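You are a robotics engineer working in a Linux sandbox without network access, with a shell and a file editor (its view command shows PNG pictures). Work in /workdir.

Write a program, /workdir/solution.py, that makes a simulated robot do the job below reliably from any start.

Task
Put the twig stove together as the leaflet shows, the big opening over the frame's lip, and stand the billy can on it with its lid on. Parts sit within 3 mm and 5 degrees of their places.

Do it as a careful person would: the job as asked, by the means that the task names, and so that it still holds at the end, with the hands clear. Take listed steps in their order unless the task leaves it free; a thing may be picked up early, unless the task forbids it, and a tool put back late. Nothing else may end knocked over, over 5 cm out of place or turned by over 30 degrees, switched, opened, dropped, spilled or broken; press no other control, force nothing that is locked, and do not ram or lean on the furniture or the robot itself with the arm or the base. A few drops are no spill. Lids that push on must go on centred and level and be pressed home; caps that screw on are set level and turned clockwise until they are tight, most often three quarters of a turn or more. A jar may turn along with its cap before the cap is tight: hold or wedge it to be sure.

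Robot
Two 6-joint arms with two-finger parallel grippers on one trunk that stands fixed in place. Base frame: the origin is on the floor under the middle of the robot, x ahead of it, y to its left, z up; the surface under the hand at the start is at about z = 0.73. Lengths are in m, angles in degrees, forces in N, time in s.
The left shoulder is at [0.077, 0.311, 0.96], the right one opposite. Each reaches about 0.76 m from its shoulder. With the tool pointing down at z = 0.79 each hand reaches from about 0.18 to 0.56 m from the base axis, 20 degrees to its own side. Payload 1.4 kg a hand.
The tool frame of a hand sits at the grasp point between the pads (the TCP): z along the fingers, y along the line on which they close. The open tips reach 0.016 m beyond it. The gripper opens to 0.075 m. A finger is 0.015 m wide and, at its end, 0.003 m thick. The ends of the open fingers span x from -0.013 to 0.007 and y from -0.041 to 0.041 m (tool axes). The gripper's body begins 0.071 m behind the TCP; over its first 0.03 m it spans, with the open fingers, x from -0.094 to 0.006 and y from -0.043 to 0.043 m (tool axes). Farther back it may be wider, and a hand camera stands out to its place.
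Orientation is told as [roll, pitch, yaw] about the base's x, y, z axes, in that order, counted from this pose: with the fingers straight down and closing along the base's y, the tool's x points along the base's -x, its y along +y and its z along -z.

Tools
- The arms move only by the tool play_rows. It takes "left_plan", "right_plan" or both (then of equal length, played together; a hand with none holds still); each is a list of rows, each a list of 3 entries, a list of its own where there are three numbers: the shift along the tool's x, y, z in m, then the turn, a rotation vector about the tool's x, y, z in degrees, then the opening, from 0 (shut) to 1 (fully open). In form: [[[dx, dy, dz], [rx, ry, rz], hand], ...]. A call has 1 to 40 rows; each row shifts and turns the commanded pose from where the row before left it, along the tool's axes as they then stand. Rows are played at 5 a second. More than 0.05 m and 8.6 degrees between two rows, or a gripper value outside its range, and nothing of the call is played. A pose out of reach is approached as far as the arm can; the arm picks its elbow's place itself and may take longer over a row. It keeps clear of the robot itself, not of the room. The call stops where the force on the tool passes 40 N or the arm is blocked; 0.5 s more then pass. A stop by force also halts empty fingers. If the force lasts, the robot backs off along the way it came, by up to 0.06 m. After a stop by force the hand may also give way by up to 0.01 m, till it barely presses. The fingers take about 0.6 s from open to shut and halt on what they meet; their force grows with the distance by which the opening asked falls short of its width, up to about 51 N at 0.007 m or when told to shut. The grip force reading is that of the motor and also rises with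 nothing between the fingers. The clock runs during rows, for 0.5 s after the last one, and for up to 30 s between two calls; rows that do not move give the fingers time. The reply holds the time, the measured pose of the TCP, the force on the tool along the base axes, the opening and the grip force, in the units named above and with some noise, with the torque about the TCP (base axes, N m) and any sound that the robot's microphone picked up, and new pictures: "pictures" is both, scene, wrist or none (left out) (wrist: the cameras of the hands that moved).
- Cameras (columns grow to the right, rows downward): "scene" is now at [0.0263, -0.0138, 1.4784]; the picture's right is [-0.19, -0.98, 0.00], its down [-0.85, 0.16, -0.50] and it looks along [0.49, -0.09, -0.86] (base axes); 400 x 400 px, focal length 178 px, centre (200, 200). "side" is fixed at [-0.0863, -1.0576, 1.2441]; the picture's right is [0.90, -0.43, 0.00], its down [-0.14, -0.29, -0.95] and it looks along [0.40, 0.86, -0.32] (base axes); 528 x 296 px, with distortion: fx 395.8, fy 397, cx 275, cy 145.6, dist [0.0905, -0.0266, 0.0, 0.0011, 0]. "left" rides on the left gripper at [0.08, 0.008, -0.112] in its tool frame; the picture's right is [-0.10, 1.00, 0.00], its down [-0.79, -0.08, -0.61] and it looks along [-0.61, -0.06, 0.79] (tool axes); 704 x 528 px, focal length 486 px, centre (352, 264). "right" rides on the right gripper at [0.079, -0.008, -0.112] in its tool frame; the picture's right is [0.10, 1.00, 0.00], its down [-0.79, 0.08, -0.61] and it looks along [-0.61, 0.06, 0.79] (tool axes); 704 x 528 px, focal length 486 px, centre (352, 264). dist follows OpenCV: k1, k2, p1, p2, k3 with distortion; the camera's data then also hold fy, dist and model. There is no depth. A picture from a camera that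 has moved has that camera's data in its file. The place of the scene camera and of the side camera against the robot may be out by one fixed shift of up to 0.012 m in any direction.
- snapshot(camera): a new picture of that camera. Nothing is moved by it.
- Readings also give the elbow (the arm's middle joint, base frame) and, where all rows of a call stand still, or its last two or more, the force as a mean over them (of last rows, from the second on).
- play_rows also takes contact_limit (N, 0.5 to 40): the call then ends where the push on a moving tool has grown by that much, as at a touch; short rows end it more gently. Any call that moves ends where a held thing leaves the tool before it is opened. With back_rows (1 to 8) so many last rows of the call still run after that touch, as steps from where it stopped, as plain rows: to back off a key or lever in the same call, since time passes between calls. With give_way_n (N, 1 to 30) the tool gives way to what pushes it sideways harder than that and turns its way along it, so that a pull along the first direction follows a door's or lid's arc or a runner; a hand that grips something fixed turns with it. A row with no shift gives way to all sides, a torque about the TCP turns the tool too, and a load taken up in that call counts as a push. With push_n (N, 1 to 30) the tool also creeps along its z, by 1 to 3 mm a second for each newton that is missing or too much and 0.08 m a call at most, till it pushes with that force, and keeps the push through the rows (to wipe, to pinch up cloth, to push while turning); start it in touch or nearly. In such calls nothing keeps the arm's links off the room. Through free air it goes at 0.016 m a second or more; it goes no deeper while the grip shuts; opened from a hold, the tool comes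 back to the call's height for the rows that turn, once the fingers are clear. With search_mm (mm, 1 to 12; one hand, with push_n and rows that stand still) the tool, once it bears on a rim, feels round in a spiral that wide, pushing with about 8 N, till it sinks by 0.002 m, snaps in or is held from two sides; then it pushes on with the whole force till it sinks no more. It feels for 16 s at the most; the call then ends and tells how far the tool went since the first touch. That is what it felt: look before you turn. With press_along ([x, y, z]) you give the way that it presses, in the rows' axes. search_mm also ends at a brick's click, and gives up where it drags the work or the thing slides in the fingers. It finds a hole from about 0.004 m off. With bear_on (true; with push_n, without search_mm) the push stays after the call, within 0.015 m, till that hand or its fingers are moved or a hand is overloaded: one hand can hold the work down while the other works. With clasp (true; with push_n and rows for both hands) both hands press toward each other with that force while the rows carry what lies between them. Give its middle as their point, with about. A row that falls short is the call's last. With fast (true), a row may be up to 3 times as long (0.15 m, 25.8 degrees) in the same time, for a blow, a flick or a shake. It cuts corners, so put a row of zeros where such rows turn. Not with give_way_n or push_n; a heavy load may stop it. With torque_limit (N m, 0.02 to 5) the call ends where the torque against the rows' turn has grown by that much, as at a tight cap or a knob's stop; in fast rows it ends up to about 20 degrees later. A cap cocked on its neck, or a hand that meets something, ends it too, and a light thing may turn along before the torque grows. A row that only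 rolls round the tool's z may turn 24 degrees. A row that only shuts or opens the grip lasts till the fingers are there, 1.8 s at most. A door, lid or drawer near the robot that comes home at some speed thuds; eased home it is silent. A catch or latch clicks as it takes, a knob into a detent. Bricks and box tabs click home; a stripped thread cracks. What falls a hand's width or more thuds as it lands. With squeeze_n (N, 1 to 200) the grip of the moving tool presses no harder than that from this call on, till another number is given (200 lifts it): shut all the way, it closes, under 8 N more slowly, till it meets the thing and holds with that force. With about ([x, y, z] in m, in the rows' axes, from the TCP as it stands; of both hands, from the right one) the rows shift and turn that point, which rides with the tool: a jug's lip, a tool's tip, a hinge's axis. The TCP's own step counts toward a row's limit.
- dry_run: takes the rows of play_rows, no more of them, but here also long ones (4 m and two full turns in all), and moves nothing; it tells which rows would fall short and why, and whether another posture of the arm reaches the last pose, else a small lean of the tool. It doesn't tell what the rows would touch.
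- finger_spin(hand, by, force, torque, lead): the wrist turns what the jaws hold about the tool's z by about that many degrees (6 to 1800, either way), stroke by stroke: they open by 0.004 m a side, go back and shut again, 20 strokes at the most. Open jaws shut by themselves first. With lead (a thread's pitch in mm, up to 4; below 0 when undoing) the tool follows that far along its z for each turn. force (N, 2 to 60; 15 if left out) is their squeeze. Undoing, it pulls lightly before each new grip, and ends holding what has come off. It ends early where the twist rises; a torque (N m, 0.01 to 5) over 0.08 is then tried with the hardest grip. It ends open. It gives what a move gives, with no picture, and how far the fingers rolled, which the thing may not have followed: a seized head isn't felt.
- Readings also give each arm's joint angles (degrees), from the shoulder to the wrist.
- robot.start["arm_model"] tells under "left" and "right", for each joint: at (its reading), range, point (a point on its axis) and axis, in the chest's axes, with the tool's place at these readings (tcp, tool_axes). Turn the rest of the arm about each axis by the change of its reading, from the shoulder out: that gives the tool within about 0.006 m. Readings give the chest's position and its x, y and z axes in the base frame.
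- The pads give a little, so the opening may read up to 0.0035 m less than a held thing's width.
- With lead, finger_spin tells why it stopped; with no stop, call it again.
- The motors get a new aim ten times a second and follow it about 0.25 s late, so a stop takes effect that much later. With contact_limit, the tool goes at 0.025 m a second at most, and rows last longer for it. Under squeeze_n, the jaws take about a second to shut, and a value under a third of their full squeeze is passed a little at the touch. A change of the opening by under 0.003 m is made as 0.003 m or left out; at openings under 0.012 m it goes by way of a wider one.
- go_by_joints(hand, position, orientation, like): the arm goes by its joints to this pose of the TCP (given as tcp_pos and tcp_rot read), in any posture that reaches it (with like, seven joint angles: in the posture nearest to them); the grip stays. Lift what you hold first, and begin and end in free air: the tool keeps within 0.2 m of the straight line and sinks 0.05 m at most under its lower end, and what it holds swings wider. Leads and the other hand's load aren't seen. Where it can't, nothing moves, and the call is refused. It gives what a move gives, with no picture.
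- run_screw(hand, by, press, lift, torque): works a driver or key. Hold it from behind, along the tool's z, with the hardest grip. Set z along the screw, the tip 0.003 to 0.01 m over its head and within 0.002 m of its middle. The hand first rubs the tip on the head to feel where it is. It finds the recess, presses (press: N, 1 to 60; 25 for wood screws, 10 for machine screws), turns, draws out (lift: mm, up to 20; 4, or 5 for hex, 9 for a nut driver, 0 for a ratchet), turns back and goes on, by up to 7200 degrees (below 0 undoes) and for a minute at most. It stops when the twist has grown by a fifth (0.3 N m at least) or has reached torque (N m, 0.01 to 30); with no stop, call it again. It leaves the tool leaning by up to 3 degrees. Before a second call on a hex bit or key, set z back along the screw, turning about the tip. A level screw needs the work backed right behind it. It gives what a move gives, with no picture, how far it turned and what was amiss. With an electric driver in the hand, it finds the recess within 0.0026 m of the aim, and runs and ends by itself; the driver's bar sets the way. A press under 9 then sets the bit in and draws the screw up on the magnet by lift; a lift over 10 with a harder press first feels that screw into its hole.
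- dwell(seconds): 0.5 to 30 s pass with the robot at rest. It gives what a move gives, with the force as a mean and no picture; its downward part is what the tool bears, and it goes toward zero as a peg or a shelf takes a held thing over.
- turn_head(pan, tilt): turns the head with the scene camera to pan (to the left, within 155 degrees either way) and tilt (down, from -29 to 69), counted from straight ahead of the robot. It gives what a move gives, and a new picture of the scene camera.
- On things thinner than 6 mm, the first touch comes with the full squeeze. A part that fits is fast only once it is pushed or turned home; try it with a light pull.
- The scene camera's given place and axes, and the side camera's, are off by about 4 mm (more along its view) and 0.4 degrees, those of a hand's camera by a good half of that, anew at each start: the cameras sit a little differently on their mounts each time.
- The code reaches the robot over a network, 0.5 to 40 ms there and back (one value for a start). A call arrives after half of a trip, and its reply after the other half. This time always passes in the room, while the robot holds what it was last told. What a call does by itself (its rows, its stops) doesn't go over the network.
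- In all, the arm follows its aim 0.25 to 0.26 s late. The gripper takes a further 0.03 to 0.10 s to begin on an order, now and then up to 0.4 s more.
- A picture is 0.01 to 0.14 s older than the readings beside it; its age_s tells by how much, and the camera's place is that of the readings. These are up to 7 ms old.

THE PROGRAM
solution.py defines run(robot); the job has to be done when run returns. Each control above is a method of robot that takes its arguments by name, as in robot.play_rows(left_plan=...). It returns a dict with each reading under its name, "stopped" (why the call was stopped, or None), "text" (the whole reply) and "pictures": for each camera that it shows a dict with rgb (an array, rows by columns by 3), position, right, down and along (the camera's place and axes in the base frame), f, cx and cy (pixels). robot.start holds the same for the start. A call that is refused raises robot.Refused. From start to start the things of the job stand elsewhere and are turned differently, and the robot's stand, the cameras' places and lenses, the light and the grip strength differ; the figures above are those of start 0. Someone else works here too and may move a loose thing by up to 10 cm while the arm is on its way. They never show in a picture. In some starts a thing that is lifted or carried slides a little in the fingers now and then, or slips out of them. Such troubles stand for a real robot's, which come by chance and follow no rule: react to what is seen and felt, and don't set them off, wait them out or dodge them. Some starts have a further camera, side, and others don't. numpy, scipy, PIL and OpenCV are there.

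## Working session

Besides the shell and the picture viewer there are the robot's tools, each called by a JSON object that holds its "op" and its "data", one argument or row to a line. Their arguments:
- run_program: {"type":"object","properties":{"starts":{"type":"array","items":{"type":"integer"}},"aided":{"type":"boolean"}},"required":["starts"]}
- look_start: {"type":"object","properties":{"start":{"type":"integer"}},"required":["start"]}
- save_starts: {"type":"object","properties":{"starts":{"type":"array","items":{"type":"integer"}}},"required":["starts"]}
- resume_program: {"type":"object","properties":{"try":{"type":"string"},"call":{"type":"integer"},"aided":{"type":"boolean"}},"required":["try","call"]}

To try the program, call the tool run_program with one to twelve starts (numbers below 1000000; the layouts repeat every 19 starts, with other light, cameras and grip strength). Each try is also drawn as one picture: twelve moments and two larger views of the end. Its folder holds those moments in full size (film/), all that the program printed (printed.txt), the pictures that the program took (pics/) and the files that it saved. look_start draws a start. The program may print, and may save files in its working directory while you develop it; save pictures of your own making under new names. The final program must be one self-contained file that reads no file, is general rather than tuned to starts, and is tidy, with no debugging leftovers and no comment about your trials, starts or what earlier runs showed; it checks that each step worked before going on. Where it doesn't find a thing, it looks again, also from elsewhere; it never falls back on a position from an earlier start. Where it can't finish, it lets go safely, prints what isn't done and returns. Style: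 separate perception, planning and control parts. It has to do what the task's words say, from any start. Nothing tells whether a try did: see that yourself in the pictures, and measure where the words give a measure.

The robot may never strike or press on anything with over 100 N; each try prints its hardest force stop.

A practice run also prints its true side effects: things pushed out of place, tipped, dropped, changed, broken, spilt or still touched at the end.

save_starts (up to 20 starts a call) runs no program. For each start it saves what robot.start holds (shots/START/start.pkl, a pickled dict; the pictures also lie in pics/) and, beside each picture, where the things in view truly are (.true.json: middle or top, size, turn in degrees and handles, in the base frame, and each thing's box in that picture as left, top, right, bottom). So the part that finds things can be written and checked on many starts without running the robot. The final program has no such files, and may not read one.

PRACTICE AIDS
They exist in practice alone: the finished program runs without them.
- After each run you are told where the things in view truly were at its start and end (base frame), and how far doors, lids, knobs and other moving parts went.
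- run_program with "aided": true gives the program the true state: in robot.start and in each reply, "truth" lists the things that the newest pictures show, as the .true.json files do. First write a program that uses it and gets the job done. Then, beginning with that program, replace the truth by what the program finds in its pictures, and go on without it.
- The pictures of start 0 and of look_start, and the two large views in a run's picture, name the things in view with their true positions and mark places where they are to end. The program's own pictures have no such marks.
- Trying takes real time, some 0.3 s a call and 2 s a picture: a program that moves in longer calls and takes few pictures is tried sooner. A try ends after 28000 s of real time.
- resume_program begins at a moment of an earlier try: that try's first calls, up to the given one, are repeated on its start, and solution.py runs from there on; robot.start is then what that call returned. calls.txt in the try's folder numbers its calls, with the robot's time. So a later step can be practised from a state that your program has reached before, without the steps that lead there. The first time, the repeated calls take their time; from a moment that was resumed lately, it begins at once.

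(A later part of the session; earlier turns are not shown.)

```bash
cd /workdir; cat src/08*; cat dev/hook.py
```

```text
# ======================================================================================================
# Control
# ======================================================================================================

BRISK, STEADY, GENTLE = 36 * MM, 22 * MM, 7 * MM         # way per row
STALL = 18 * MM                                          # more lag than the joints' friction explains
ROWS_PER_CALL = 40
MISS_WEIGHTS = np.array([1, 1, 0.3, 0.03, 0.03, 0.05])
HEADROOM = 20 * MM


def reading(reply, side):
    rotation = Rotation.from_euler('xyz', reply[side + '_tcp_rot'], degrees=True).as_matrix()
    return pose(rotation, reply[side + '_tcp_pos']) @ TOOL_DOWN


def miss(actual, wanted):
    """How far something is off its pose, with most weight on where it is sideways."""
    turned = motion_between(wanted, actual)[3:]
    return np.linalg.norm(np.r_[actual[:3, 3] - wanted[:3, 3], wanted[:3, :3] @ turned] * MISS_WEIGHTS)


class Drive:
    """Moves one arm. Its soft joints come to rest short of their command, so it aims that much beyond."""

    def __init__(self, robot, world, arm):
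        self.robot, self.world, self.arm = robot, world, arm
        self.command = forward(arm.side, arm.read).tool
        self.lag = np.zeros(6)                           # of each joint, in free air

    def _play(self, rows, **options):
        for first in range(0, len(rows), ROWS_PER_CALL):
            plan = [[row[:3].tolist(), (row[3:] / DEG).tolist(), float(self.arm.opening)]
                    for row in rows[first:first + ROWS_PER_CALL]]
            reply = self.robot.play_rows(**{self.arm.side + '_plan': plan}, **options)
            for arm in self.world.arms:
                self.world.take_reading(arm, reading(reply, arm.side))
            if reply['stopped']:
                self.command = reading(reply, self.arm.side)
                raise Failure(f'the {self.arm.side} arm was stopped ({reply["stopped"]})')
        return reply

    def follow(self, path, pace, touching=False):
        """Goes through these postures (true joint angles) and comes to rest."""
        arm, rows, path = self.arm, [], np.array(path)
        commands = np.clip(path - arm.error_at(path) + self.lag, JOINT_LOW, JOINT_HIGH)
        for target in forward(arm.side, commands).tool:
            motion = motion_between(self.command, target)
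            count = int(max(np.linalg.norm(motion[:3]) / (1.3 * pace), np.linalg.norm(motion[3:]) / (8 * DEG))) + 1
            for place in line(self.command, target, count):
                rows.append(motion_between(self.command, place))
                self.command = place
        self._play(rows + [np.zeros(6)])
        if not touching:
            self.lag = np.clip(0.15 * self.lag + 0.85 * (commands[-1] - arm.read), -4 * DEG, 4 * DEG)

    def travel(self, corners):
        """Goes along a route, with a short rest at each corner so as not to cut it."""
        path, last, pace = [], self.arm.joints, STEADY if self.world.held(self.arm) else BRISK
        for corner in corners:
            path += [*joint_line(self.arm.side, last, corner, pace), corner]
            last = corner
        self.follow(path, pace)

    def _postures(self, places, body):
        joints, slack = self.arm.solve(places @ inverse(body.pose) @ self.arm.tool.pose)
        if slack[-1] < -3:
            raise Failure(f'the {self.arm.side} arm does not reach that far')
        return joints

    def glide(self, goal, body, touching=False):
        """Takes the tool, or a body that goes with it, straight to goal."""
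        places = line(body.pose, goal, int(gap(body.pose, goal) / GENTLE) + 1)
        self.follow(self._postures(places, body), GENTLE, touching)

    def rise(self, height, touching=False):
        self.glide(raised(self.arm.tool.pose, height), self.arm.tool, touching)

    def settle(self, goal, body, tolerance, tries=7):
        """Brings a body that goes with the tool to goal, going by the readings; tells how far off it stays."""
        for _ in range(tries):
            if miss(body.pose, goal) < tolerance:
                break
            self.glide(goal, body)
        return miss(body.pose, goal)

    def descend(self, seat, body, low, stride, stall=None):
        """Lowers a body over a seat in strides, trimming it sideways after each, till it is low.

        With stall it may touch things, and ends where it lags that far behind its aim.
        """
        aim = height = body.pose[2, 3] - seat[2, 3]
        for _ in range(25):
            if height < low + MM or (stall and height - aim > stall):
                break
            astray = not stall and miss(body.pose, raised(seat, height)) > MM
            aim = aim - min(stride, height - low + 2 * MM) if stall else max(low, aim - stride / (1 + 1.5 * astray))
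            self.glide(raised(seat, aim), body, touching=bool(stall))
            height = body.pose[2, 3] - seat[2, 3]
            if stall:
                self.lag = self.lag + 0.6 * (self._postures(raised(seat, height)[None], body)[0] - self.arm.joints)

    def set_fingers(self, opening):
        """Opens or shuts the fingers and tells their width."""
        self.arm.opening = opening
        return self._play([np.zeros(6)] * 4)[self.arm.side + '_grip_width']

    def picture(self):
        return self.robot.snapshot(camera=self.arm.side)['pictures'][self.arm.side]


class Pilot:
    """Takes the arms about the bench, clear of the things and of each other."""

    def __init__(self, robot, world, random):
        self.world, self.random, self.patch = world, random, None
        self.drives = {arm: Drive(robot, world, arm) for arm in world.arms}

    def space(self, arm, opening=None, other_postures=()):
        return live_space(self.world, self.patch, arm, opening, other_postures)

    def withdraw(self, arm):
        """Lifts a hand straight up till neither it nor its load is in or against anything."""
        heights = np.arange(0, 140, 5) * MM
        joints, slack = arm.solve(np.array([raised(arm.tool.pose, height) for height in heights]))
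        space = self.space(arm)
        space.other_arm = None
        clearance = space.clearance(joints)
        if clearance[0] < 4 * MM:
            way_out = (clearance > 8 * MM) & (slack > -3)
            if not way_out.any():
                raise Failure(f'the {arm.side} hand cannot get clear')
            self.drives[arm].rise(heights[way_out.argmax()])

    def make_way(self, arm, postures):
        """Parks the other arm if it is near any of these postures of an arm."""
        space = self.space(arm)
        space.solids = []
        beside_other = space.clearance(postures)
        space.other_arm = None
        if (beside_other < np.minimum(space.clearance(postures), 40 * MM)).any():
            self.park(self.world.other(arm))

    def _try_route(self, arm, goal, opening):
        self.withdraw(arm)
        route = plan_route(self.space(arm, max(arm.opening, opening)), goal, self.random)
        if route is not None:
            arm.opening = opening
            self.drives[arm].travel(route)
        return route is not None

    def park(self, arm):
        if abs(arm.joints - PARKED[arm.side]).max() > 6 * DEG and not self._try_route(arm, PARKED[arm.side], arm.opening):
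            raise Failure(f'there is no clear way back for the {arm.side} arm')

    def travel(self, arm, goal, opening):
        """Takes an arm to a posture by a clear route; the other one makes way if it has to."""
        self.make_way(arm, goal[None])
        if not self._try_route(arm, goal, opening):
            self.park(self.world.other(arm))
            if not self._try_route(arm, goal, opening):
                raise Failure(f'there is no clear way for the {arm.side} arm')

    def hover(self, arm, tool, height, opening):
        """Takes the tool to a height over a pose, or a little more, and tells the postures of the way down."""
        heights = (height + HEADROOM, height + HEADROOM / 2, height, height / 2, 0)
        joints, slack = arm.solve(np.array([raised(tool, height) for height in heights]))
        self.make_way(arm, joints)
        self.travel(arm, joints[0 if slack[0] > 3 else 1 if slack[1] > 3 else 2], opening)
        return joints[2:]


# ---- development hook (not part of the final program) ----
import pickle, time, traceback
np.set_printoptions(suppress=True, precision=1, linewidth=200)
LOG = []; T0 = time.time(); DEPTH = [0]; TRUTH = [None]; MOVES = []; NPIC = [0]
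def say(*a): print('%4.0f' % (time.time() - T0), ' ' * DEPTH[0], *a, flush=True)
def show(x):
    if isinstance(x, Thing): return x.name
    if isinstance(x, Arm): return x.side
    if isinstance(x, Stroke): return f'{x.thing.name} by {x.arm.side}/{x.handle.name} m{x.merit:.0f} d{(x.goal - x.thing.pose)[:2, 3] / MM} r{yaw_of(inverse(x.thing.pose) @ x.goal):.0f} lift {x.lift}'
    if isinstance(x, float): return '%.1f' % (x * 1000)
    if isinstance(x, np.ndarray) and x.shape == (4, 4): return 'tilt%.0f' % (180 - tilt_of(x)) if x[2, 2] < 0 else 'at%s' % (x[:3, 3] / MM).round()
    return ''
def traced(cls, name, after=None):
    f = getattr(cls, name)
    def g(self, *a, **k):
        say(name, *[show(x) for x in a]); DEPTH[0] += 1
        try:
            r = f(self, *a, **k)
            if after: after(self, r, *a)
            return r
        finally: DEPTH[0] -= 1
    setattr(cls, name, g)
def true_err(part, base, seat):
    names = {'frame': 'stove frame', 'grate': 'fire grate', 'lid': 'billy lid'}; off = {'frame': (0, -18, 50), 'billy can': (20.5, 0, 34), 'grate': (0, 0, 18.8), 'lid': (0, 0, 15), 'pot bar': (0, 0, 9)}
    def tp(t):
        c = [x for x in TRUTH[0] or [] if x['name'] == names.get(t.name, t.name)]
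        if not c: return None
        x = min(c, key=lambda x: np.linalg.norm(x['centre'] - apply(t.pose, np.array(off.get(t.name, (0, 0, 50))) * MM)))
        return shift(*x['centre']) @ turn('z', x['yaw']) @ shift(*(-MM * np.array(off.get(t.name, (0, 0, 50))))), x['tilt']
    p, b = tp(part), tp(base)
    if p is None or b is None: return ''
    l = inverse(b[0] @ seat) @ p[0]; return f'TRUE {l[:3, 3] / MM} yaw {(yaw_of(l) + 90) % 180 - 90:.0f} tilt {p[1]}'
def err(self, r, arm, part, base, seat, *a):
    e = seat_error(part, base, seat); say('= err', e[:3] / MM, e[3:] / DEG, true_err(part, base, seat))
traced(Scout, 'find'); traced(Pilot, 'hover')
for n in ('pick', 'shift_thing', 'grasp'): traced(Fitter, n)
traced(Fitter, 'place', lambda s, r, arm, part, step, seat: err(s, r, arm, part, step.base, seat))
for n in ('align', 'lower'): traced(Fitter, n, err)
_si = Sighting.__init__
def si(self, world, arm, picture):
    _si(self, world, arm, picture); NPIC[0] += 1
    self.rec = dict(n=NPIC[0], side=arm.side, pic={**picture, 'rgb': cv2.imencode('.jpg', picture['rgb'], [1, 93])[1]}, opening=arm.opening, mount=arm.mount, fits=[], truth=TRUTH[0], t=time.time() - T0); LOG.append(self.rec); keep(self)
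def keep(self):
    w = self.world
    self.rec.update(cam=self.arm.camera.pose, poses=[(t.name, t.pose, t.root.lost) for t in w.things], joints=[a.joints for a in w.arms], errors=[a.errors for a in w.arms], tools=[a.tool.pose for a in w.arms])
Sighting.__init__ = si
_m = Photo.match; LAST = []
def m(self, members, guesses, cov, blocked):
    r = _m(self, members, guesses, cov, blocked); LAST.append(r); return r
Photo.match = m
def spied(name):
    f = getattr(Sighting, name)
    def g(self, x):
        LAST.clear(); t = x[0] if isinstance(x, list) else x; was = self._in_camera(t); r = f(self, x); keep(self)
        if LAST:
            d = motion_between(was, self._in_camera(t))
            self.rec['fits'].append(f"{t.name.split()[-1]}{'*' if isinstance(x, list) and len(x) > 1 else ''}:" + '/'.join('%.2f' % q.share for q in LAST) + f"n{LAST[0].count}" + (f' d{np.linalg.norm(d[:3]) / MM:.1f},{np.linalg.norm(d[3:]) / DEG:.1f}' if name != 'mark_turn' and r > 0 else f' ({r and round(float(r), 1)})'))
            if name != 'follow': say('#%d' % self.rec['n'], self.arm.side[0], name, self.rec['fits'][-1])
        return r
    setattr(Sighting, name, g)
for n in ('follow', 'search', 'mark_turn'): spied(n)
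_c = Sighting.check
def c(self, focus):
    r = _c(self, focus); say('#%d' % self.rec['n'], self.arm.side[0], ' | '.join(self.rec['fits'])); return r
Sighting.check = c
_s = Drive.settle
def s(self, goal, body, tol, tries=7):
    n = len(MOVES); r = _s(self, goal, body, tol, tries)
    if len(MOVES) > n: say('settle', len(MOVES) - n, 'moves -> %.1f' % (r / MM))
    return r
Drive.settle = s
_d = Drive.descend
def d(self, seat, body, low, stride, stall=None):
    out = []; g = self.glide
    def gl(goal, b, touching=False): g(goal, b, touching); out.append('%.1f,%.1f/%.0f' % (*((inverse(seat) @ b.pose)[:2, 3] / MM), (b.pose[2, 3] - goal[2, 3]) / MM))
    self.glide = gl
    try: _d(self, seat, body, low, stride, stall)
    finally: del self.glide; say('descend to %.0f:' % (low / MM), *out)
Drive.descend = d
_f = Drive.follow
def f(self, path, pace, touching=False):
    b = dict(side=self.arm.side, q0=self.arm.read, c0=backward(self.arm.side, self.command)[0], aim=path[-1] - self.arm.error_at(path[-1]), n=len(path), touching=touching, lag=self.lag, held=bool(self.world.held(self.arm)))
    _f(self, path, pace, touching); MOVES.append(dict(b, q1=self.arm.read, c1=backward(self.arm.side, self.command)[0], pic=NPIC[0], reply=REPLY[0]))
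Drive.follow = f
REPLY = [None]
class Spy:
    def __init__(self, robot): self.r = robot; self.start = robot.start; self.Refused = robot.Refused
    def __getattr__(self, n):
        def g(**k):
            r = getattr(self.r, n)(**k)
            if r.get('truth'):
                old = {x['name']: x['centre'] for x in TRUTH[0] or []}; TRUTH[0] = r['truth']
                for x in r['truth']:
                    if x['name'] in ('stove frame', 'plate holder', 'bar rest') and x['name'] in old and np.linalg.norm(np.subtract(old[x['name']], x['centre'])) > .0025: say('TRUE move of', x['name'], np.subtract(x['centre'], old[x['name']]) / MM, x['yaw'])
            if n == 'play_rows': REPLY[0] = {a: b for a, b in r.items() if a not in ('pictures', 'truth', 'text')}
            if n == 'turn_head': LOG.append(dict(head=r['pictures']['scene']))
            if r.get('stopped') or 'sound' in r.get('text', '') or 'heard' in r.get('text', ''): say('!!', r.get('stopped'), [l for l in r['text'].split('\n') if 'sound' in l or 'heard' in l])
            return r
        return g
_run = run
def run(robot):
    try: _run(Spy(robot))
    except Exception: say(traceback.format_exc())
    finally: say('end'); pickle.dump((LOG, MOVES), open('log.pkl', 'wb'))

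_adv = Builder.advance
def adv(self):
    try: _adv(self)
    finally: pickle.dump((LOG, MOVES), open('log.pkl', 'wb'))
Builder.advance = adv
```

```bash
cd /workdir; cat src/09*
```

```text
# ======================================================================================================
# The job: the kit, and keeping track of it
# ======================================================================================================

class Kit:
    """The things of the job and the leaflet's steps."""

    def __init__(self):
        self.frame = frame = Thing('frame', FRAME, Blob(IRON, 0.012, 0.062))
        self.lid = lid = Thing('lid', LID, Blob(GREEN, 0.008, 0.045))
        self.can = can = Thing('billy can', CAN, Blob(GREEN, 0.012, 0.042))
        self.rack = rack = Thing('plate holder', RACK, Blob(TAN, 0.04, 0.08))
        self.rest = rest = Thing('bar rest', REST, Blob(TAN, 0.016, 0.04))
        grate = Thing('grate', GRATE, Blob(RUST, 0.017, 0.05))
        sheet = Blob(TAN, 0.002, 0.05)
        feed = Thing('feed plate', FEED_PLATE, sheet, rack, RACK_SLOTS[0])
        vents = [Thing('vent plate', VENT_PLATE, sheet, rack, slot) for slot in RACK_SLOTS[1:]]
        bars = [Thing('pot bar', BAR, Blob(IRON, 0.002, 0.03), rest, slot) for slot in REST_SLOTS]
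        self.things = [frame, lid, can, rack, rest, grate, feed, *vents, *bars]
        self.steps = [Step([grate], frame, [GRATE_SEAT], 88 * MM), Step(vents, frame, VENT_SEATS, 88 * MM),
                      Step([feed], frame, [FEED_SEAT], 88 * MM), Step(bars, frame, BAR_SEATS, 14 * MM),
                      Step([can], frame, [CAN_SEAT], 0.0), Step([lid], can, [LID_SEAT], 5 * MM)]


class Scout:
    """Finds the things and looks at them."""

    def __init__(self, robot, world, pilot, random):
        self.robot, self.world, self.pilot, self.random = robot, world, pilot, random
        self.missed = []                                 # things that are not where they were

    def sighting(self, arm):
        return Sighting(self.world, arm, self.pilot.drives[arm].picture())

    def _would_show(self, arm, focus):
        shown = [len(self.world.shown(arm, arm.camera.pose, [thing]).points) for thing in focus
                 if not thing.shape.edge_on((inverse(thing.pose) @ arm.camera.pose)[:3, 3])]
        return max(shown, default=0) > 3 * FEWEST_POINTS

    def expect(self, arms, focus):
        """Looks with these hands, and fails if one of the things in focus is not about where it should be."""
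        evidence = Counter()
        for arm in [arm for arm in arms if self._would_show(arm, focus)] or arms:
            evidence.update(self.sighting(arm).check(focus))
        gone = [thing for thing in evidence if evidence[thing] < 0]
        self.missed = [thing for thing in dict.fromkeys(self.missed + gone) if evidence[thing] <= 0]
        for thing in focus:
            if thing in gone or thing.root in gone:
                raise Failure(f'the {thing.name} is not where it was')

    def watch(self, helper, part, base, way_down):
        """Takes the free hand to where it sees a part and its base well, clear of the other arm's way."""
        planner = ViewPlanner(self.world, self.pilot.space(helper, 1.0, way_down), self.random)
        joints = planner.fitting(part, base, ())[1]
        if joints is not None:
            self.pilot.travel(helper, joints, 1.0)

    def view_whole(self, thing, eyes):
        """Takes the free hand that can best see a thing, from somewhere new, to its view."""
        views = [(*ViewPlanner(self.world, self.pilot.space(arm, 1.0), self.random).whole(thing, eyes), arm)
                 for arm in self.world.arms if not self.world.held(arm)]
        _, joints, arm = max(views, key=lambda view: view[0])
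        if joints is None:
            raise Failure(f'no hand can look at the {thing.name}')
        self.pilot.travel(arm, joints, 1.0)
        eyes.append(arm.camera.pose[:3, 3])
        return arm

    def _overview(self):
        for arm in self.world.arms:
            self.pilot.park(arm)
        return self.robot.turn_head(pan=0, tilt=58)['pictures']['scene']

    def _guess(self, thing, picture, taken):
        tints = [member.blob.tint for member in self.world.family(thing)]
        self.world.put(thing, None, on_bench(*likely_place(picture, thing.blob, tints, taken), 0), UNKNOWN_PLACE)

    def _confirm(self, thing):
        """Whether the hand cameras find a lost thing near its guessed place, and which way it is turned."""
        eyes, placed, agreeing = [], False, 0
        for attempt in range(7):
            sighting = self.sighting(self.view_whole(thing, eyes))
            placed = sighting.follow(self.world.family(thing)) > 0 if placed else sighting.search(thing)
            if not placed and attempt > 0:
                return False
            angle = sighting.mark_turn(thing) if placed and thing.shape.mark else None
            if angle is not None:
                agreeing = agreeing + 1 if abs(angle) < 6 else 1
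                self.world.put(thing, None, thing.pose @ turn('z', angle), spread((2, 2, 0.5), (0.15, 0.15, 2)))
            if placed and (agreeing > 1 or not thing.shape.mark):
                thing.lost = False
                sighting.check(self.world.family(thing))
                return True
        return False

    def find(self, thing, guessed=False):
        """Finds a thing on the bench: the head camera tells where to look, the hand cameras make sure."""
        failed = []
        for attempt in range(6):
            if attempt or not guessed:
                picture = self._overview()
                others = [(other.pose[:2, 3], 1.2 * other.blob.radius) for other in self.world.things
                          if other.on_bench and other is not thing and other not in self.missed]
                self._guess(thing, picture, others + failed[1:])
            thing.lost, place = True, thing.pose[:2, 3]
            if self._confirm(thing):
                self.missed = [other for other in self.missed if other is not thing]
                return
            failed.append((place, 30 * MM))
        raise Failure(f'the {thing.name} is nowhere to be seen')

    def survey(self):
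        """Finds the whole kit and marks off its patch of the bench."""
        for arm in self.world.arms:
            self.pilot.drives[arm].travel([PARKED[arm.side]])
        picture, taken = self._overview(), []
        loose = [thing for thing in self.world.things if thing.on_bench]
        for thing in loose:
            self._guess(thing, picture, taken)
            taken.append((thing.pose[:2, 3], 1.5 * thing.blob.radius))
        circle = np.column_stack([np.cos(np.arange(16) * np.pi / 8), np.sin(np.arange(16) * np.pi / 8)])
        self.pilot.patch = Patch([place + 0.8 * radius * circle for place, radius in taken])
        for thing in loose:
            self.find(thing, guessed=True)
        outlines = []
        for thing, (place, _) in zip(loose, taken):
            moved = place - thing.pose[:2, 3]
            outline = np.vstack([apply(member.pose, member.shape.skeleton) for member in self.world.family(thing)])
            outlines.append(outline + np.r_[moved, 0] * (np.linalg.norm(moved) > 45 * MM))
        self.pilot.patch = Patch([outline[:, :2] for outline in outlines], free_to_the_left(picture, np.vstack(outlines)))


# ======================================================================================================
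# The job: handling the parts
# ======================================================================================================

PLACE_TOLERANCE, TURN_TOLERANCE = 2.3 * MM, 3.5 * DEG


def seat_error(part, base, seat):
    """The small motion from a seat to the part, in the nearest of the part's equal turns."""
    local = inverse(base.pose @ seat) @ part.pose
    period = 360 / part.shape.symmetry if part.shape.symmetry else 1e-6
    return motion_between(np.eye(4), local @ turn('z', -period * round(yaw_of(local) / period)))


def is_seated(part, base, seat):
    error = seat_error(part, base, seat)
    return np.linalg.norm(error[:3]) < PLACE_TOLERANCE and np.linalg.norm(error[3:]) < TURN_TOLERANCE


class Fitter:
    """Takes up parts and seats them, looking before and after each move."""

    def __init__(self, world, pilot, scout):
        self.world, self.pilot, self.scout, self.drives = world, pilot, scout, pilot.drives

    def grasp(self, arm, part, grip):
        """Shuts the fingers on a part, having looked at it from just above."""
        drive, options = self.drives[arm], GRIPS[part.shape]
        self.pilot.hover(arm, part.pose @ grip, options.rise, options.opening)
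        for _ in range(4):
            self.scout.expect([arm], [part])
            goal = raised(part.pose @ grip, options.rise)
            off = miss(arm.tool.pose, goal)
            drive.settle(goal, arm.tool, 1.5 * MM)
            if off < 4 * MM:
                break
        goal = part.pose @ grip
        drive.glide(goal, arm.tool, touching=True)
        if gap(arm.tool.pose, goal) > 9 * MM or drive.settle(goal, arm.tool, 1.3 * MM, tries=4) > 4 * MM:
            drive.rise(options.rise, touching=True)
            raise Failure(f'the fingers did not get round the {part.name}')
        drive.set_fingers(0.0)

    def let_go(self, arm, part):
        """Eases off, opens the fingers and lifts them clear."""
        drive, options = self.drives[arm], GRIPS[part.shape]
        drive.rise(0, touching=True)
        drive.set_fingers(options.opening)
        drive.rise(options.rise)

    def pick(self, arm, part, grip):
        """Takes up a part and makes sure that it came along."""
        lift, below = lift_out(part, self.world.scene()), part.root
        self.grasp(arm, part, grip)
        self.world.pinch(arm, part, grip)
        if below is not part:
            self.world.loosen(below, on_bench_spread(1, 0.7))
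        self.drives[arm].rise(lift)
        self.scout.expect([arm], [part])

    def height_seen(self, part, base, seat):
        """Looks at a part and its base, and tells how high it is over its seat."""
        self.world.loosen(part, spread(0.2, 0.2))
        self.world.loosen(base.root, on_bench_spread(0.2, 0.15))
        self.scout.expect(self.world.arms, [base, part])
        return seat_error(part, base, seat)[2]

    def align(self, arm, part, base, seat, mouth):
        """Brings a held part down to just over the mouth of its seat, as the hand cameras see it."""
        drive = self.drives[arm]
        for _ in range(4):
            drive.settle(raised(base.pose @ seat, mouth + HOVER + 3 * MM), part, 2 * MM, tries=2)
            drive.descend(base.pose @ seat, part, mouth + 8 * MM, 3.5 * MM)
            height = self.height_seen(part, base, seat)
            if miss(part.pose, raised(base.pose @ seat, height)) < 2.5 * MM:
                break
        drive.descend(base.pose @ seat, part, mouth + 2.5 * MM, 2.5 * MM)

    def lower(self, arm, part, base, seat, low, stride, stall=STALL):
        self.drives[arm].descend(base.pose @ seat, part, low, stride, stall)
        return self.height_seen(part, base, seat)

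    def place(self, arm, part, step, seat):
        """Puts a held part in its seat and lets go."""
        base, mouth = step.base, step.depth
        way_down = self.pilot.hover(arm, base.pose @ seat @ inverse(part.local), mouth + HOVER, 0.0)
        self.scout.watch(self.world.other(arm), part, base, way_down)
        self.height_seen(part, base, seat)
        for _ in range(5):
            self.align(arm, part, base, seat, mouth)
            height = self.lower(arm, part, base, seat, max(mouth - 22 * MM, -MM), 4 * MM)
            if height < max(mouth - 18 * MM, 2 * MM):
                break
        else:
            raise Failure(f'the {part.name} does not go in')
        for stall in (STALL, STALL, 1.5 * STALL):
            if height > 1.2 * MM:
                height = self.lower(arm, part, base, seat, -MM, 12 * MM, stall)
        if height > 8 * MM:
            raise Failure(f'the {part.name} does not go down')
        self.world.attach(part, base, spread((1.2, 1.2, 1.2 + max(height, 0) / MM), 1.2))
        self.let_go(arm, part)
        self.scout.expect(self.world.arms, [base, part])

    def shift_thing(self, stroke):
        """Slides or carries a thing to another place on the bench and sees where it came to stand."""
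        arm, thing, drive = stroke.arm, stroke.thing, self.drives[stroke.arm]
        way = line(thing.pose, stroke.goal, 4) @ inverse(thing.pose) @ stroke.handle.pose @ stroke.grip
        self.pilot.make_way(arm, arm.solve(way)[0])
        self.grasp(arm, stroke.handle, stroke.grip)
        self.world.attach(thing, arm.tool, spread(1.5, 2))
        if stroke.lift:
            drive.settle(raised(thing.pose, stroke.lift), thing, 3 * MM, tries=3)
            drive.glide(raised(stroke.goal, stroke.lift), thing)
        drive.glide(stroke.goal, thing, touching=not stroke.lift)
        drive.settle(stroke.goal, thing, 2 * MM, tries=3)
        self.world.put(thing, None, upright(thing.pose), spread((4, 4, 0.5), (0.15, 0.15, 4)))
        drive.lag = np.clip(drive.lag, -0.5 * DEG, 0.5 * DEG)
        self.let_go(arm, stroke.handle)
        self.scout.expect([self.scout.view_whole(thing, [])], self.world.family(thing))


# ======================================================================================================
# The job: the leaflet's steps in order
# ======================================================================================================

class Builder:
    """Decides what the job needs next, and has it done."""

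    def __init__(self, robot):
        self.kit, random = Kit(), np.random.default_rng(0)
        arms = [Arm(side, reading(robot.start, side), robot.start['pictures'][side]) for side in (LEFT, RIGHT)]
        self.world = World(arms, self.kit.things)
        self.pilot = Pilot(robot, self.world, random)
        self.scout = Scout(robot, self.world, self.pilot, random)
        self.fitter = Fitter(self.world, self.pilot, self.scout)
        self.planner, self.rack_home, self.seats, self.site_approved = None, None, {}, False

    def open_steps(self):
        """What is left of each step."""
        steps = [step._replace(parts=[part for part in step.parts if part not in self.seats],
                               seats=[seat for seat in step.seats
                                      if not any(seat is self.seats.get(part) for part in step.parts)])
                 for step in self.kit.steps]
        return [step for step in steps if step.parts]

    def needed_stroke(self, steps):
        """The shift of a thing on the bench that the arms need to reach what is left, if they need one."""
        planner, kit, scene = self.planner, self.kit, self.world.scene()
        now = planner.rehearse(steps[:1] if self.site_approved else steps, scene)
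        if now >= (USABLE if self.site_approved else GOOD):
            return None

        def pickable(imagined):
            return min((max(planner.picks(arm, plate, imagined)[1].max(initial=0) for arm in self.world.arms)
                        for plate in self.world.family(kit.rack)[1:]), default=AMPLE)

        if pickable(scene) < GOOD + 3:
            stroke = planner.holder_stroke(kit.rack, self.rack_home, pickable, scene)
            if stroke:
                return stroke
        merit, stroke = planner.site_stroke(kit.frame, steps, scene)
        return stroke if merit > now + 1.5 else None

    def advance(self):
        """Does the next thing that the job needs."""
        while self.scout.missed:
            thing = self.scout.missed[0]
            if not thing.on_bench:
                self.scout.missed.remove(thing)
                continue
            self.scout.find(thing)
            self.site_approved = False
        steps = self.open_steps()
        stroke = self.needed_stroke(steps)
        if stroke:
            return self.fitter.shift_thing(stroke)
        self.site_approved = True
        step, scene = steps[0], self.world.scene()
        moves = self.planner.moves(step, scene)
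        move = max(moves, key=lambda m: (m.part not in scene, (step.base.pose @ m.seat)[:2, 3] @ (1, 1)))
        if move.merit < GOOD and move.part is self.kit.can and move.part in scene:
            stroke = self.planner.turning_stroke(step, scene)
            if stroke:
                return self.fitter.shift_thing(stroke)
        if move.merit < 0:
            raise Failure(f'no arm can take the {move.part.name} to its place')
        if move.part in scene:
            return self.fitter.pick(move.arm, move.part, move.grip)
        self.fitter.place(move.arm, move.part, step, move.seat)
        seat = min(step.seats, key=lambda seat: np.linalg.norm(seat[:3, 3] - move.seat[:3, 3]))
        if not is_seated(move.part, step.base, seat):
            raise Failure(f'the {move.part.name} is not seated')
        self.seats[move.part] = seat

    def build(self):
        self.scout.survey()
        self.planner, self.rack_home = BenchPlanner(self.world, self.pilot.patch), self.kit.rack.pose
        failures = 0
        for _ in range(60):
            if not self.open_steps() or failures > 3:
                break
            try:
                self.advance()
            except Failure as failure:
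                failures += 1
                print(f'Trying again: {failure}.')
        for arm in self.world.arms:
            self.pilot.park(arm)


def run(robot):
    Builder(robot).build()
```

```bash
cd /workdir; cat dev/ed.py dev/rb.py dev/show.py dev/f1.py dev/w6.py dev/lay.py
```

```text
def sub(f,a,b):
    f='/workdir/'+f
    import glob
    f=glob.glob(f+'*')[0] if not f.endswith('.py') else f
    s=open(f).read(); assert s.count(a)==1,(f,a,s.count(a)); open(f,'w').write(s.replace(a,b))
def between(f,a,b,new):
    import glob
    f='/workdir/'+f
    f=glob.glob(f+'*')[0] if not f.endswith('.py') else f
    s=open(f).read(); assert s.count(a)==1,(f,a,s.count(a)); i=s.index(a); j=s.index(b,i+1) if b else len(s); open(f,'w').write(s[:i]+new+s[j:])
from lib import *
SH={'frame':FRAME,'lid':LID,'billy can':CAN,'plate holder':RACK,'bar rest':REST,'grate':GRATE,'feed plate':FEED_PLATE,'vent plate':VENT_PLATE,'pot bar':BAR}
NAMES={'frame':'stove frame','grate':'fire grate','lid':'billy lid'}
CEN={'frame':(0,-18,50),'billy can':(20.5,0,34),'grate':(0,0,18.8),'lid':(0,0,15),'pot bar':(0,0,9),'plate holder':(0,0,11),'bar rest':(0,0,7.8)}
def cen(t): return np.array(CEN.get(t.name,(0,0,50)))*MM
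ST=pickle.load(open('/workdir/shots/0/start.pkl','rb'))
def rebuild(r):
    pic={**r['pic'],'rgb':cv2.imdecode(r['pic']['rgb'],1)}
    arms=[Arm(h,rd(ST,h),ST['pictures'][h]) for h in(LEFT,RIGHT)];T=[]
    for nm,p,lost in r['poses']:
        t=Thing(nm,SH[nm],None);t.local=p;t.lost=lost;T.append(t)
    W=World(arms,T)
    for k,(a,q,tool) in enumerate(zip(arms,r['joints'],r['tools'])):
        a.joints=q;a.pose=forward(a.side,q).tool;a.tool.local=inverse(a.pose)@tool;a.opening=r.get('openings',[.1,.1])[k]
    arm=arms[r['side']==RIGHT];arm.opening=r['opening'];arm.mount=r['mount'];arm.lens=pic;arm.camera.local=inverse(arm.tool.pose)@r['cam']
    return W,arm,Photo(pic,free_view(pic,arm.mount,arm.opening))
def true_of(r,t):
    c=[x for x in r['truth'] or [] if x['name']==NAMES.get(t.name,t.name)]
    return min(c,key=lambda x:np.linalg.norm(x['centre']-apply(t.pose,cen(t)))) if c else None
"""usage: show.py RUN n1 n2 ... : overlays of the estimated poses on the logged pictures"""
from lib import *
import os
L,M=mont.load(sys.argv[1]);R={r['n']:r for r in L if 'n' in r}
SH={'frame':FRAME,'lid':LID,'billy can':CAN,'plate holder':RACK,'bar rest':REST,'grate':GRATE,'feed plate':FEED_PLATE,'vent plate':VENT_PLATE,'pot bar':BAR}
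ims=[];S=float(os.environ.get('S',1));raw=os.environ.get('RAW')
for n in map(int,sys.argv[2:]):
    r=R[n];pic={**r['pic'],'rgb':cv2.imdecode(r['pic']['rgb'],1)};free=free_view(pic,r['mount'],r['opening'])
    mem=[(SH[nm],inverse(r['cam'])@p) for nm,p,lost in r['poses'] if not lost]
    im=overlay(pic,free,[(np.eye(4),mem)] if mem and not raw else [],S)
    cv2.putText(im,'#%d %s'%(n,r['side']),(5,18),0,.6,(255,255,0),2);ims.append(im);print(n,r['side'],r['fits'])
mont.save(mont.grid(ims,int(os.environ.get('N',min(len(ims),2 if len(ims)<5 else 3)))))
from rb import *
np.set_printoptions(precision=1,floatmode='fixed',sign=' ')
L,M=mont.load(sys.argv[1]);out=[]
for r in L:
    if 'n' not in r or r['n']<12 or r['n']%int(sys.argv[2])!=int(sys.argv[3]): continue
    W,arm,ph=rebuild(r);fr=W.things[0];cam=arm.camera.pose
    near=[t for t in W.things[1:] if np.linalg.norm((t.pose-fr.pose)[:2,3])<.07]
    key=[f.split(':')[0] for f in r['fits'] if f.split(':')[0] in('grate','plate','bar','can')]
    if not near or not key: continue
    part=min([t for t in near if t.name.endswith(key[0])] or near,key=lambda t:min(np.linalg.norm(apply(t.pose,cen(t)+(0,0,.03))-x[:3,3]) for x in r['tools']))
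    if part.shape.edge_on((inverse(part.pose)@cam)[:3,3]) or len(W.shown(arm,cam,[fr]).points)<200: continue
    res=[]
    for t in (fr,part):
        f=ph.match([(t.shape,np.eye(4))],[inverse(cam)@t.pose],spread(2.5,2),W.screen(arm,cam,[t]));res.append(f)
    if min(f.count for f in res)<35: continue
    tf,tp=true_of(r,fr),true_of(r,part)
    if not tf or not tp: continue
    P=[cam@f.pose for f in res];v=apply(P[1],cen(part))-apply(P[0],cen(fr));e=(v-(np.array(tp['centre'])-tf['centre']))/MM
    ef=(apply(part.pose,cen(part))-apply(fr.pose,cen(fr))-(np.array(tp['centre'])-tf['centre']))/MM
    C=np.linalg.inv(res[1].information+np.linalg.inv(spread(30,20)));A=adjoint(shift(*-cen(part)));sd=np.sqrt(np.linalg.eigvalsh((A@C@A.T)[:3,:3]))/MM
    print(r['n'],part.name[-5:],'%.2f n%d'%(res[1].share,res[1].count),'dist %.0f'%(np.linalg.norm(res[1].pose[:3,3])/MM),'err cam',cam[:3,:3].T@e,'filter',cam[:3,:3].T@ef,'sd',sd,'rot',motion_between(part.pose,P[1])[3:]/DEG,flush=True)
from fake import *
for s in map(int,sys.argv[1:]):
    W,P,N,steps=fake(s);f=N['frame'];t0=time.time();rack=N['rack']
    def worth(sc): return min(max([0,*P.picks(W.arms[0],p,sc)[1]]) for p in W.family(rack)[3:])
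    o=f'{s} pick {worth(W.scene()):.0f} '
    if worth(W.scene())<12:
        k=P.holder_stroke(rack,rack.pose,worth,W.scene())
        if k: o+='rack %s %.0f by %s %s m%.0f'%((k.goal-rack.pose)[:2,3]/MM,yaw_of(inverse(rack.pose)@k.goal),k.arm.side,k.handle.name,k.merit);rack.local=k.goal;o+=f' -> {worth(W.scene()):.0f}'
    t1=time.time();now=P.rehearse(steps,W.scene());o+=' now %.0f'%now
    m,k=P.site_stroke(f,steps,W.scene());t2=time.time()
    if k:
        p=k.goal;o+=' site %.0f: %.3f %.3f d %.0f rot %.0f lift %.2f %s m%.0f/%.0f'%(m,p[0,3],p[1,3],np.linalg.norm((p-f.pose)[:2,3])*1000,yaw_of(inverse(f.pose)@p),k.lift,k.arm.side,k.merit,tilt(k.grip))
        sc=P.imagined(f,p,W.scene());o+='\n     '
        for st in steps:
            for m in P.moves(st,sc): sc[m.part]=sc[st.base]@m.seat;o+=f' {m.part.name[0]}{m.arm.side[0].upper()}{m.merit:.0f}/{tilt(m.grip):.0f}'
    print(o,' %.0fs %.0fs'%(t1-t0,t2-t1),flush=True)
from lib import *
import kin
def layout(s):
    T=kin.things(s);o={}
    for k,n in(('frame','stove frame'),('grate','fire grate'),('can','billy can'),('lid','billy lid'),('rack','feed plate')): o[k]=truth_pose(T[n][0])
    b=T['pot bar'];o['rest']=on_bench(*np.mean([x['centre'][:2] for x in b],0),b[0]['yaw'])
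    return o
SH=dict(frame=FRAME,grate=GRATE,can=CAN,lid=LID,rack=RACK,rest=REST)
```

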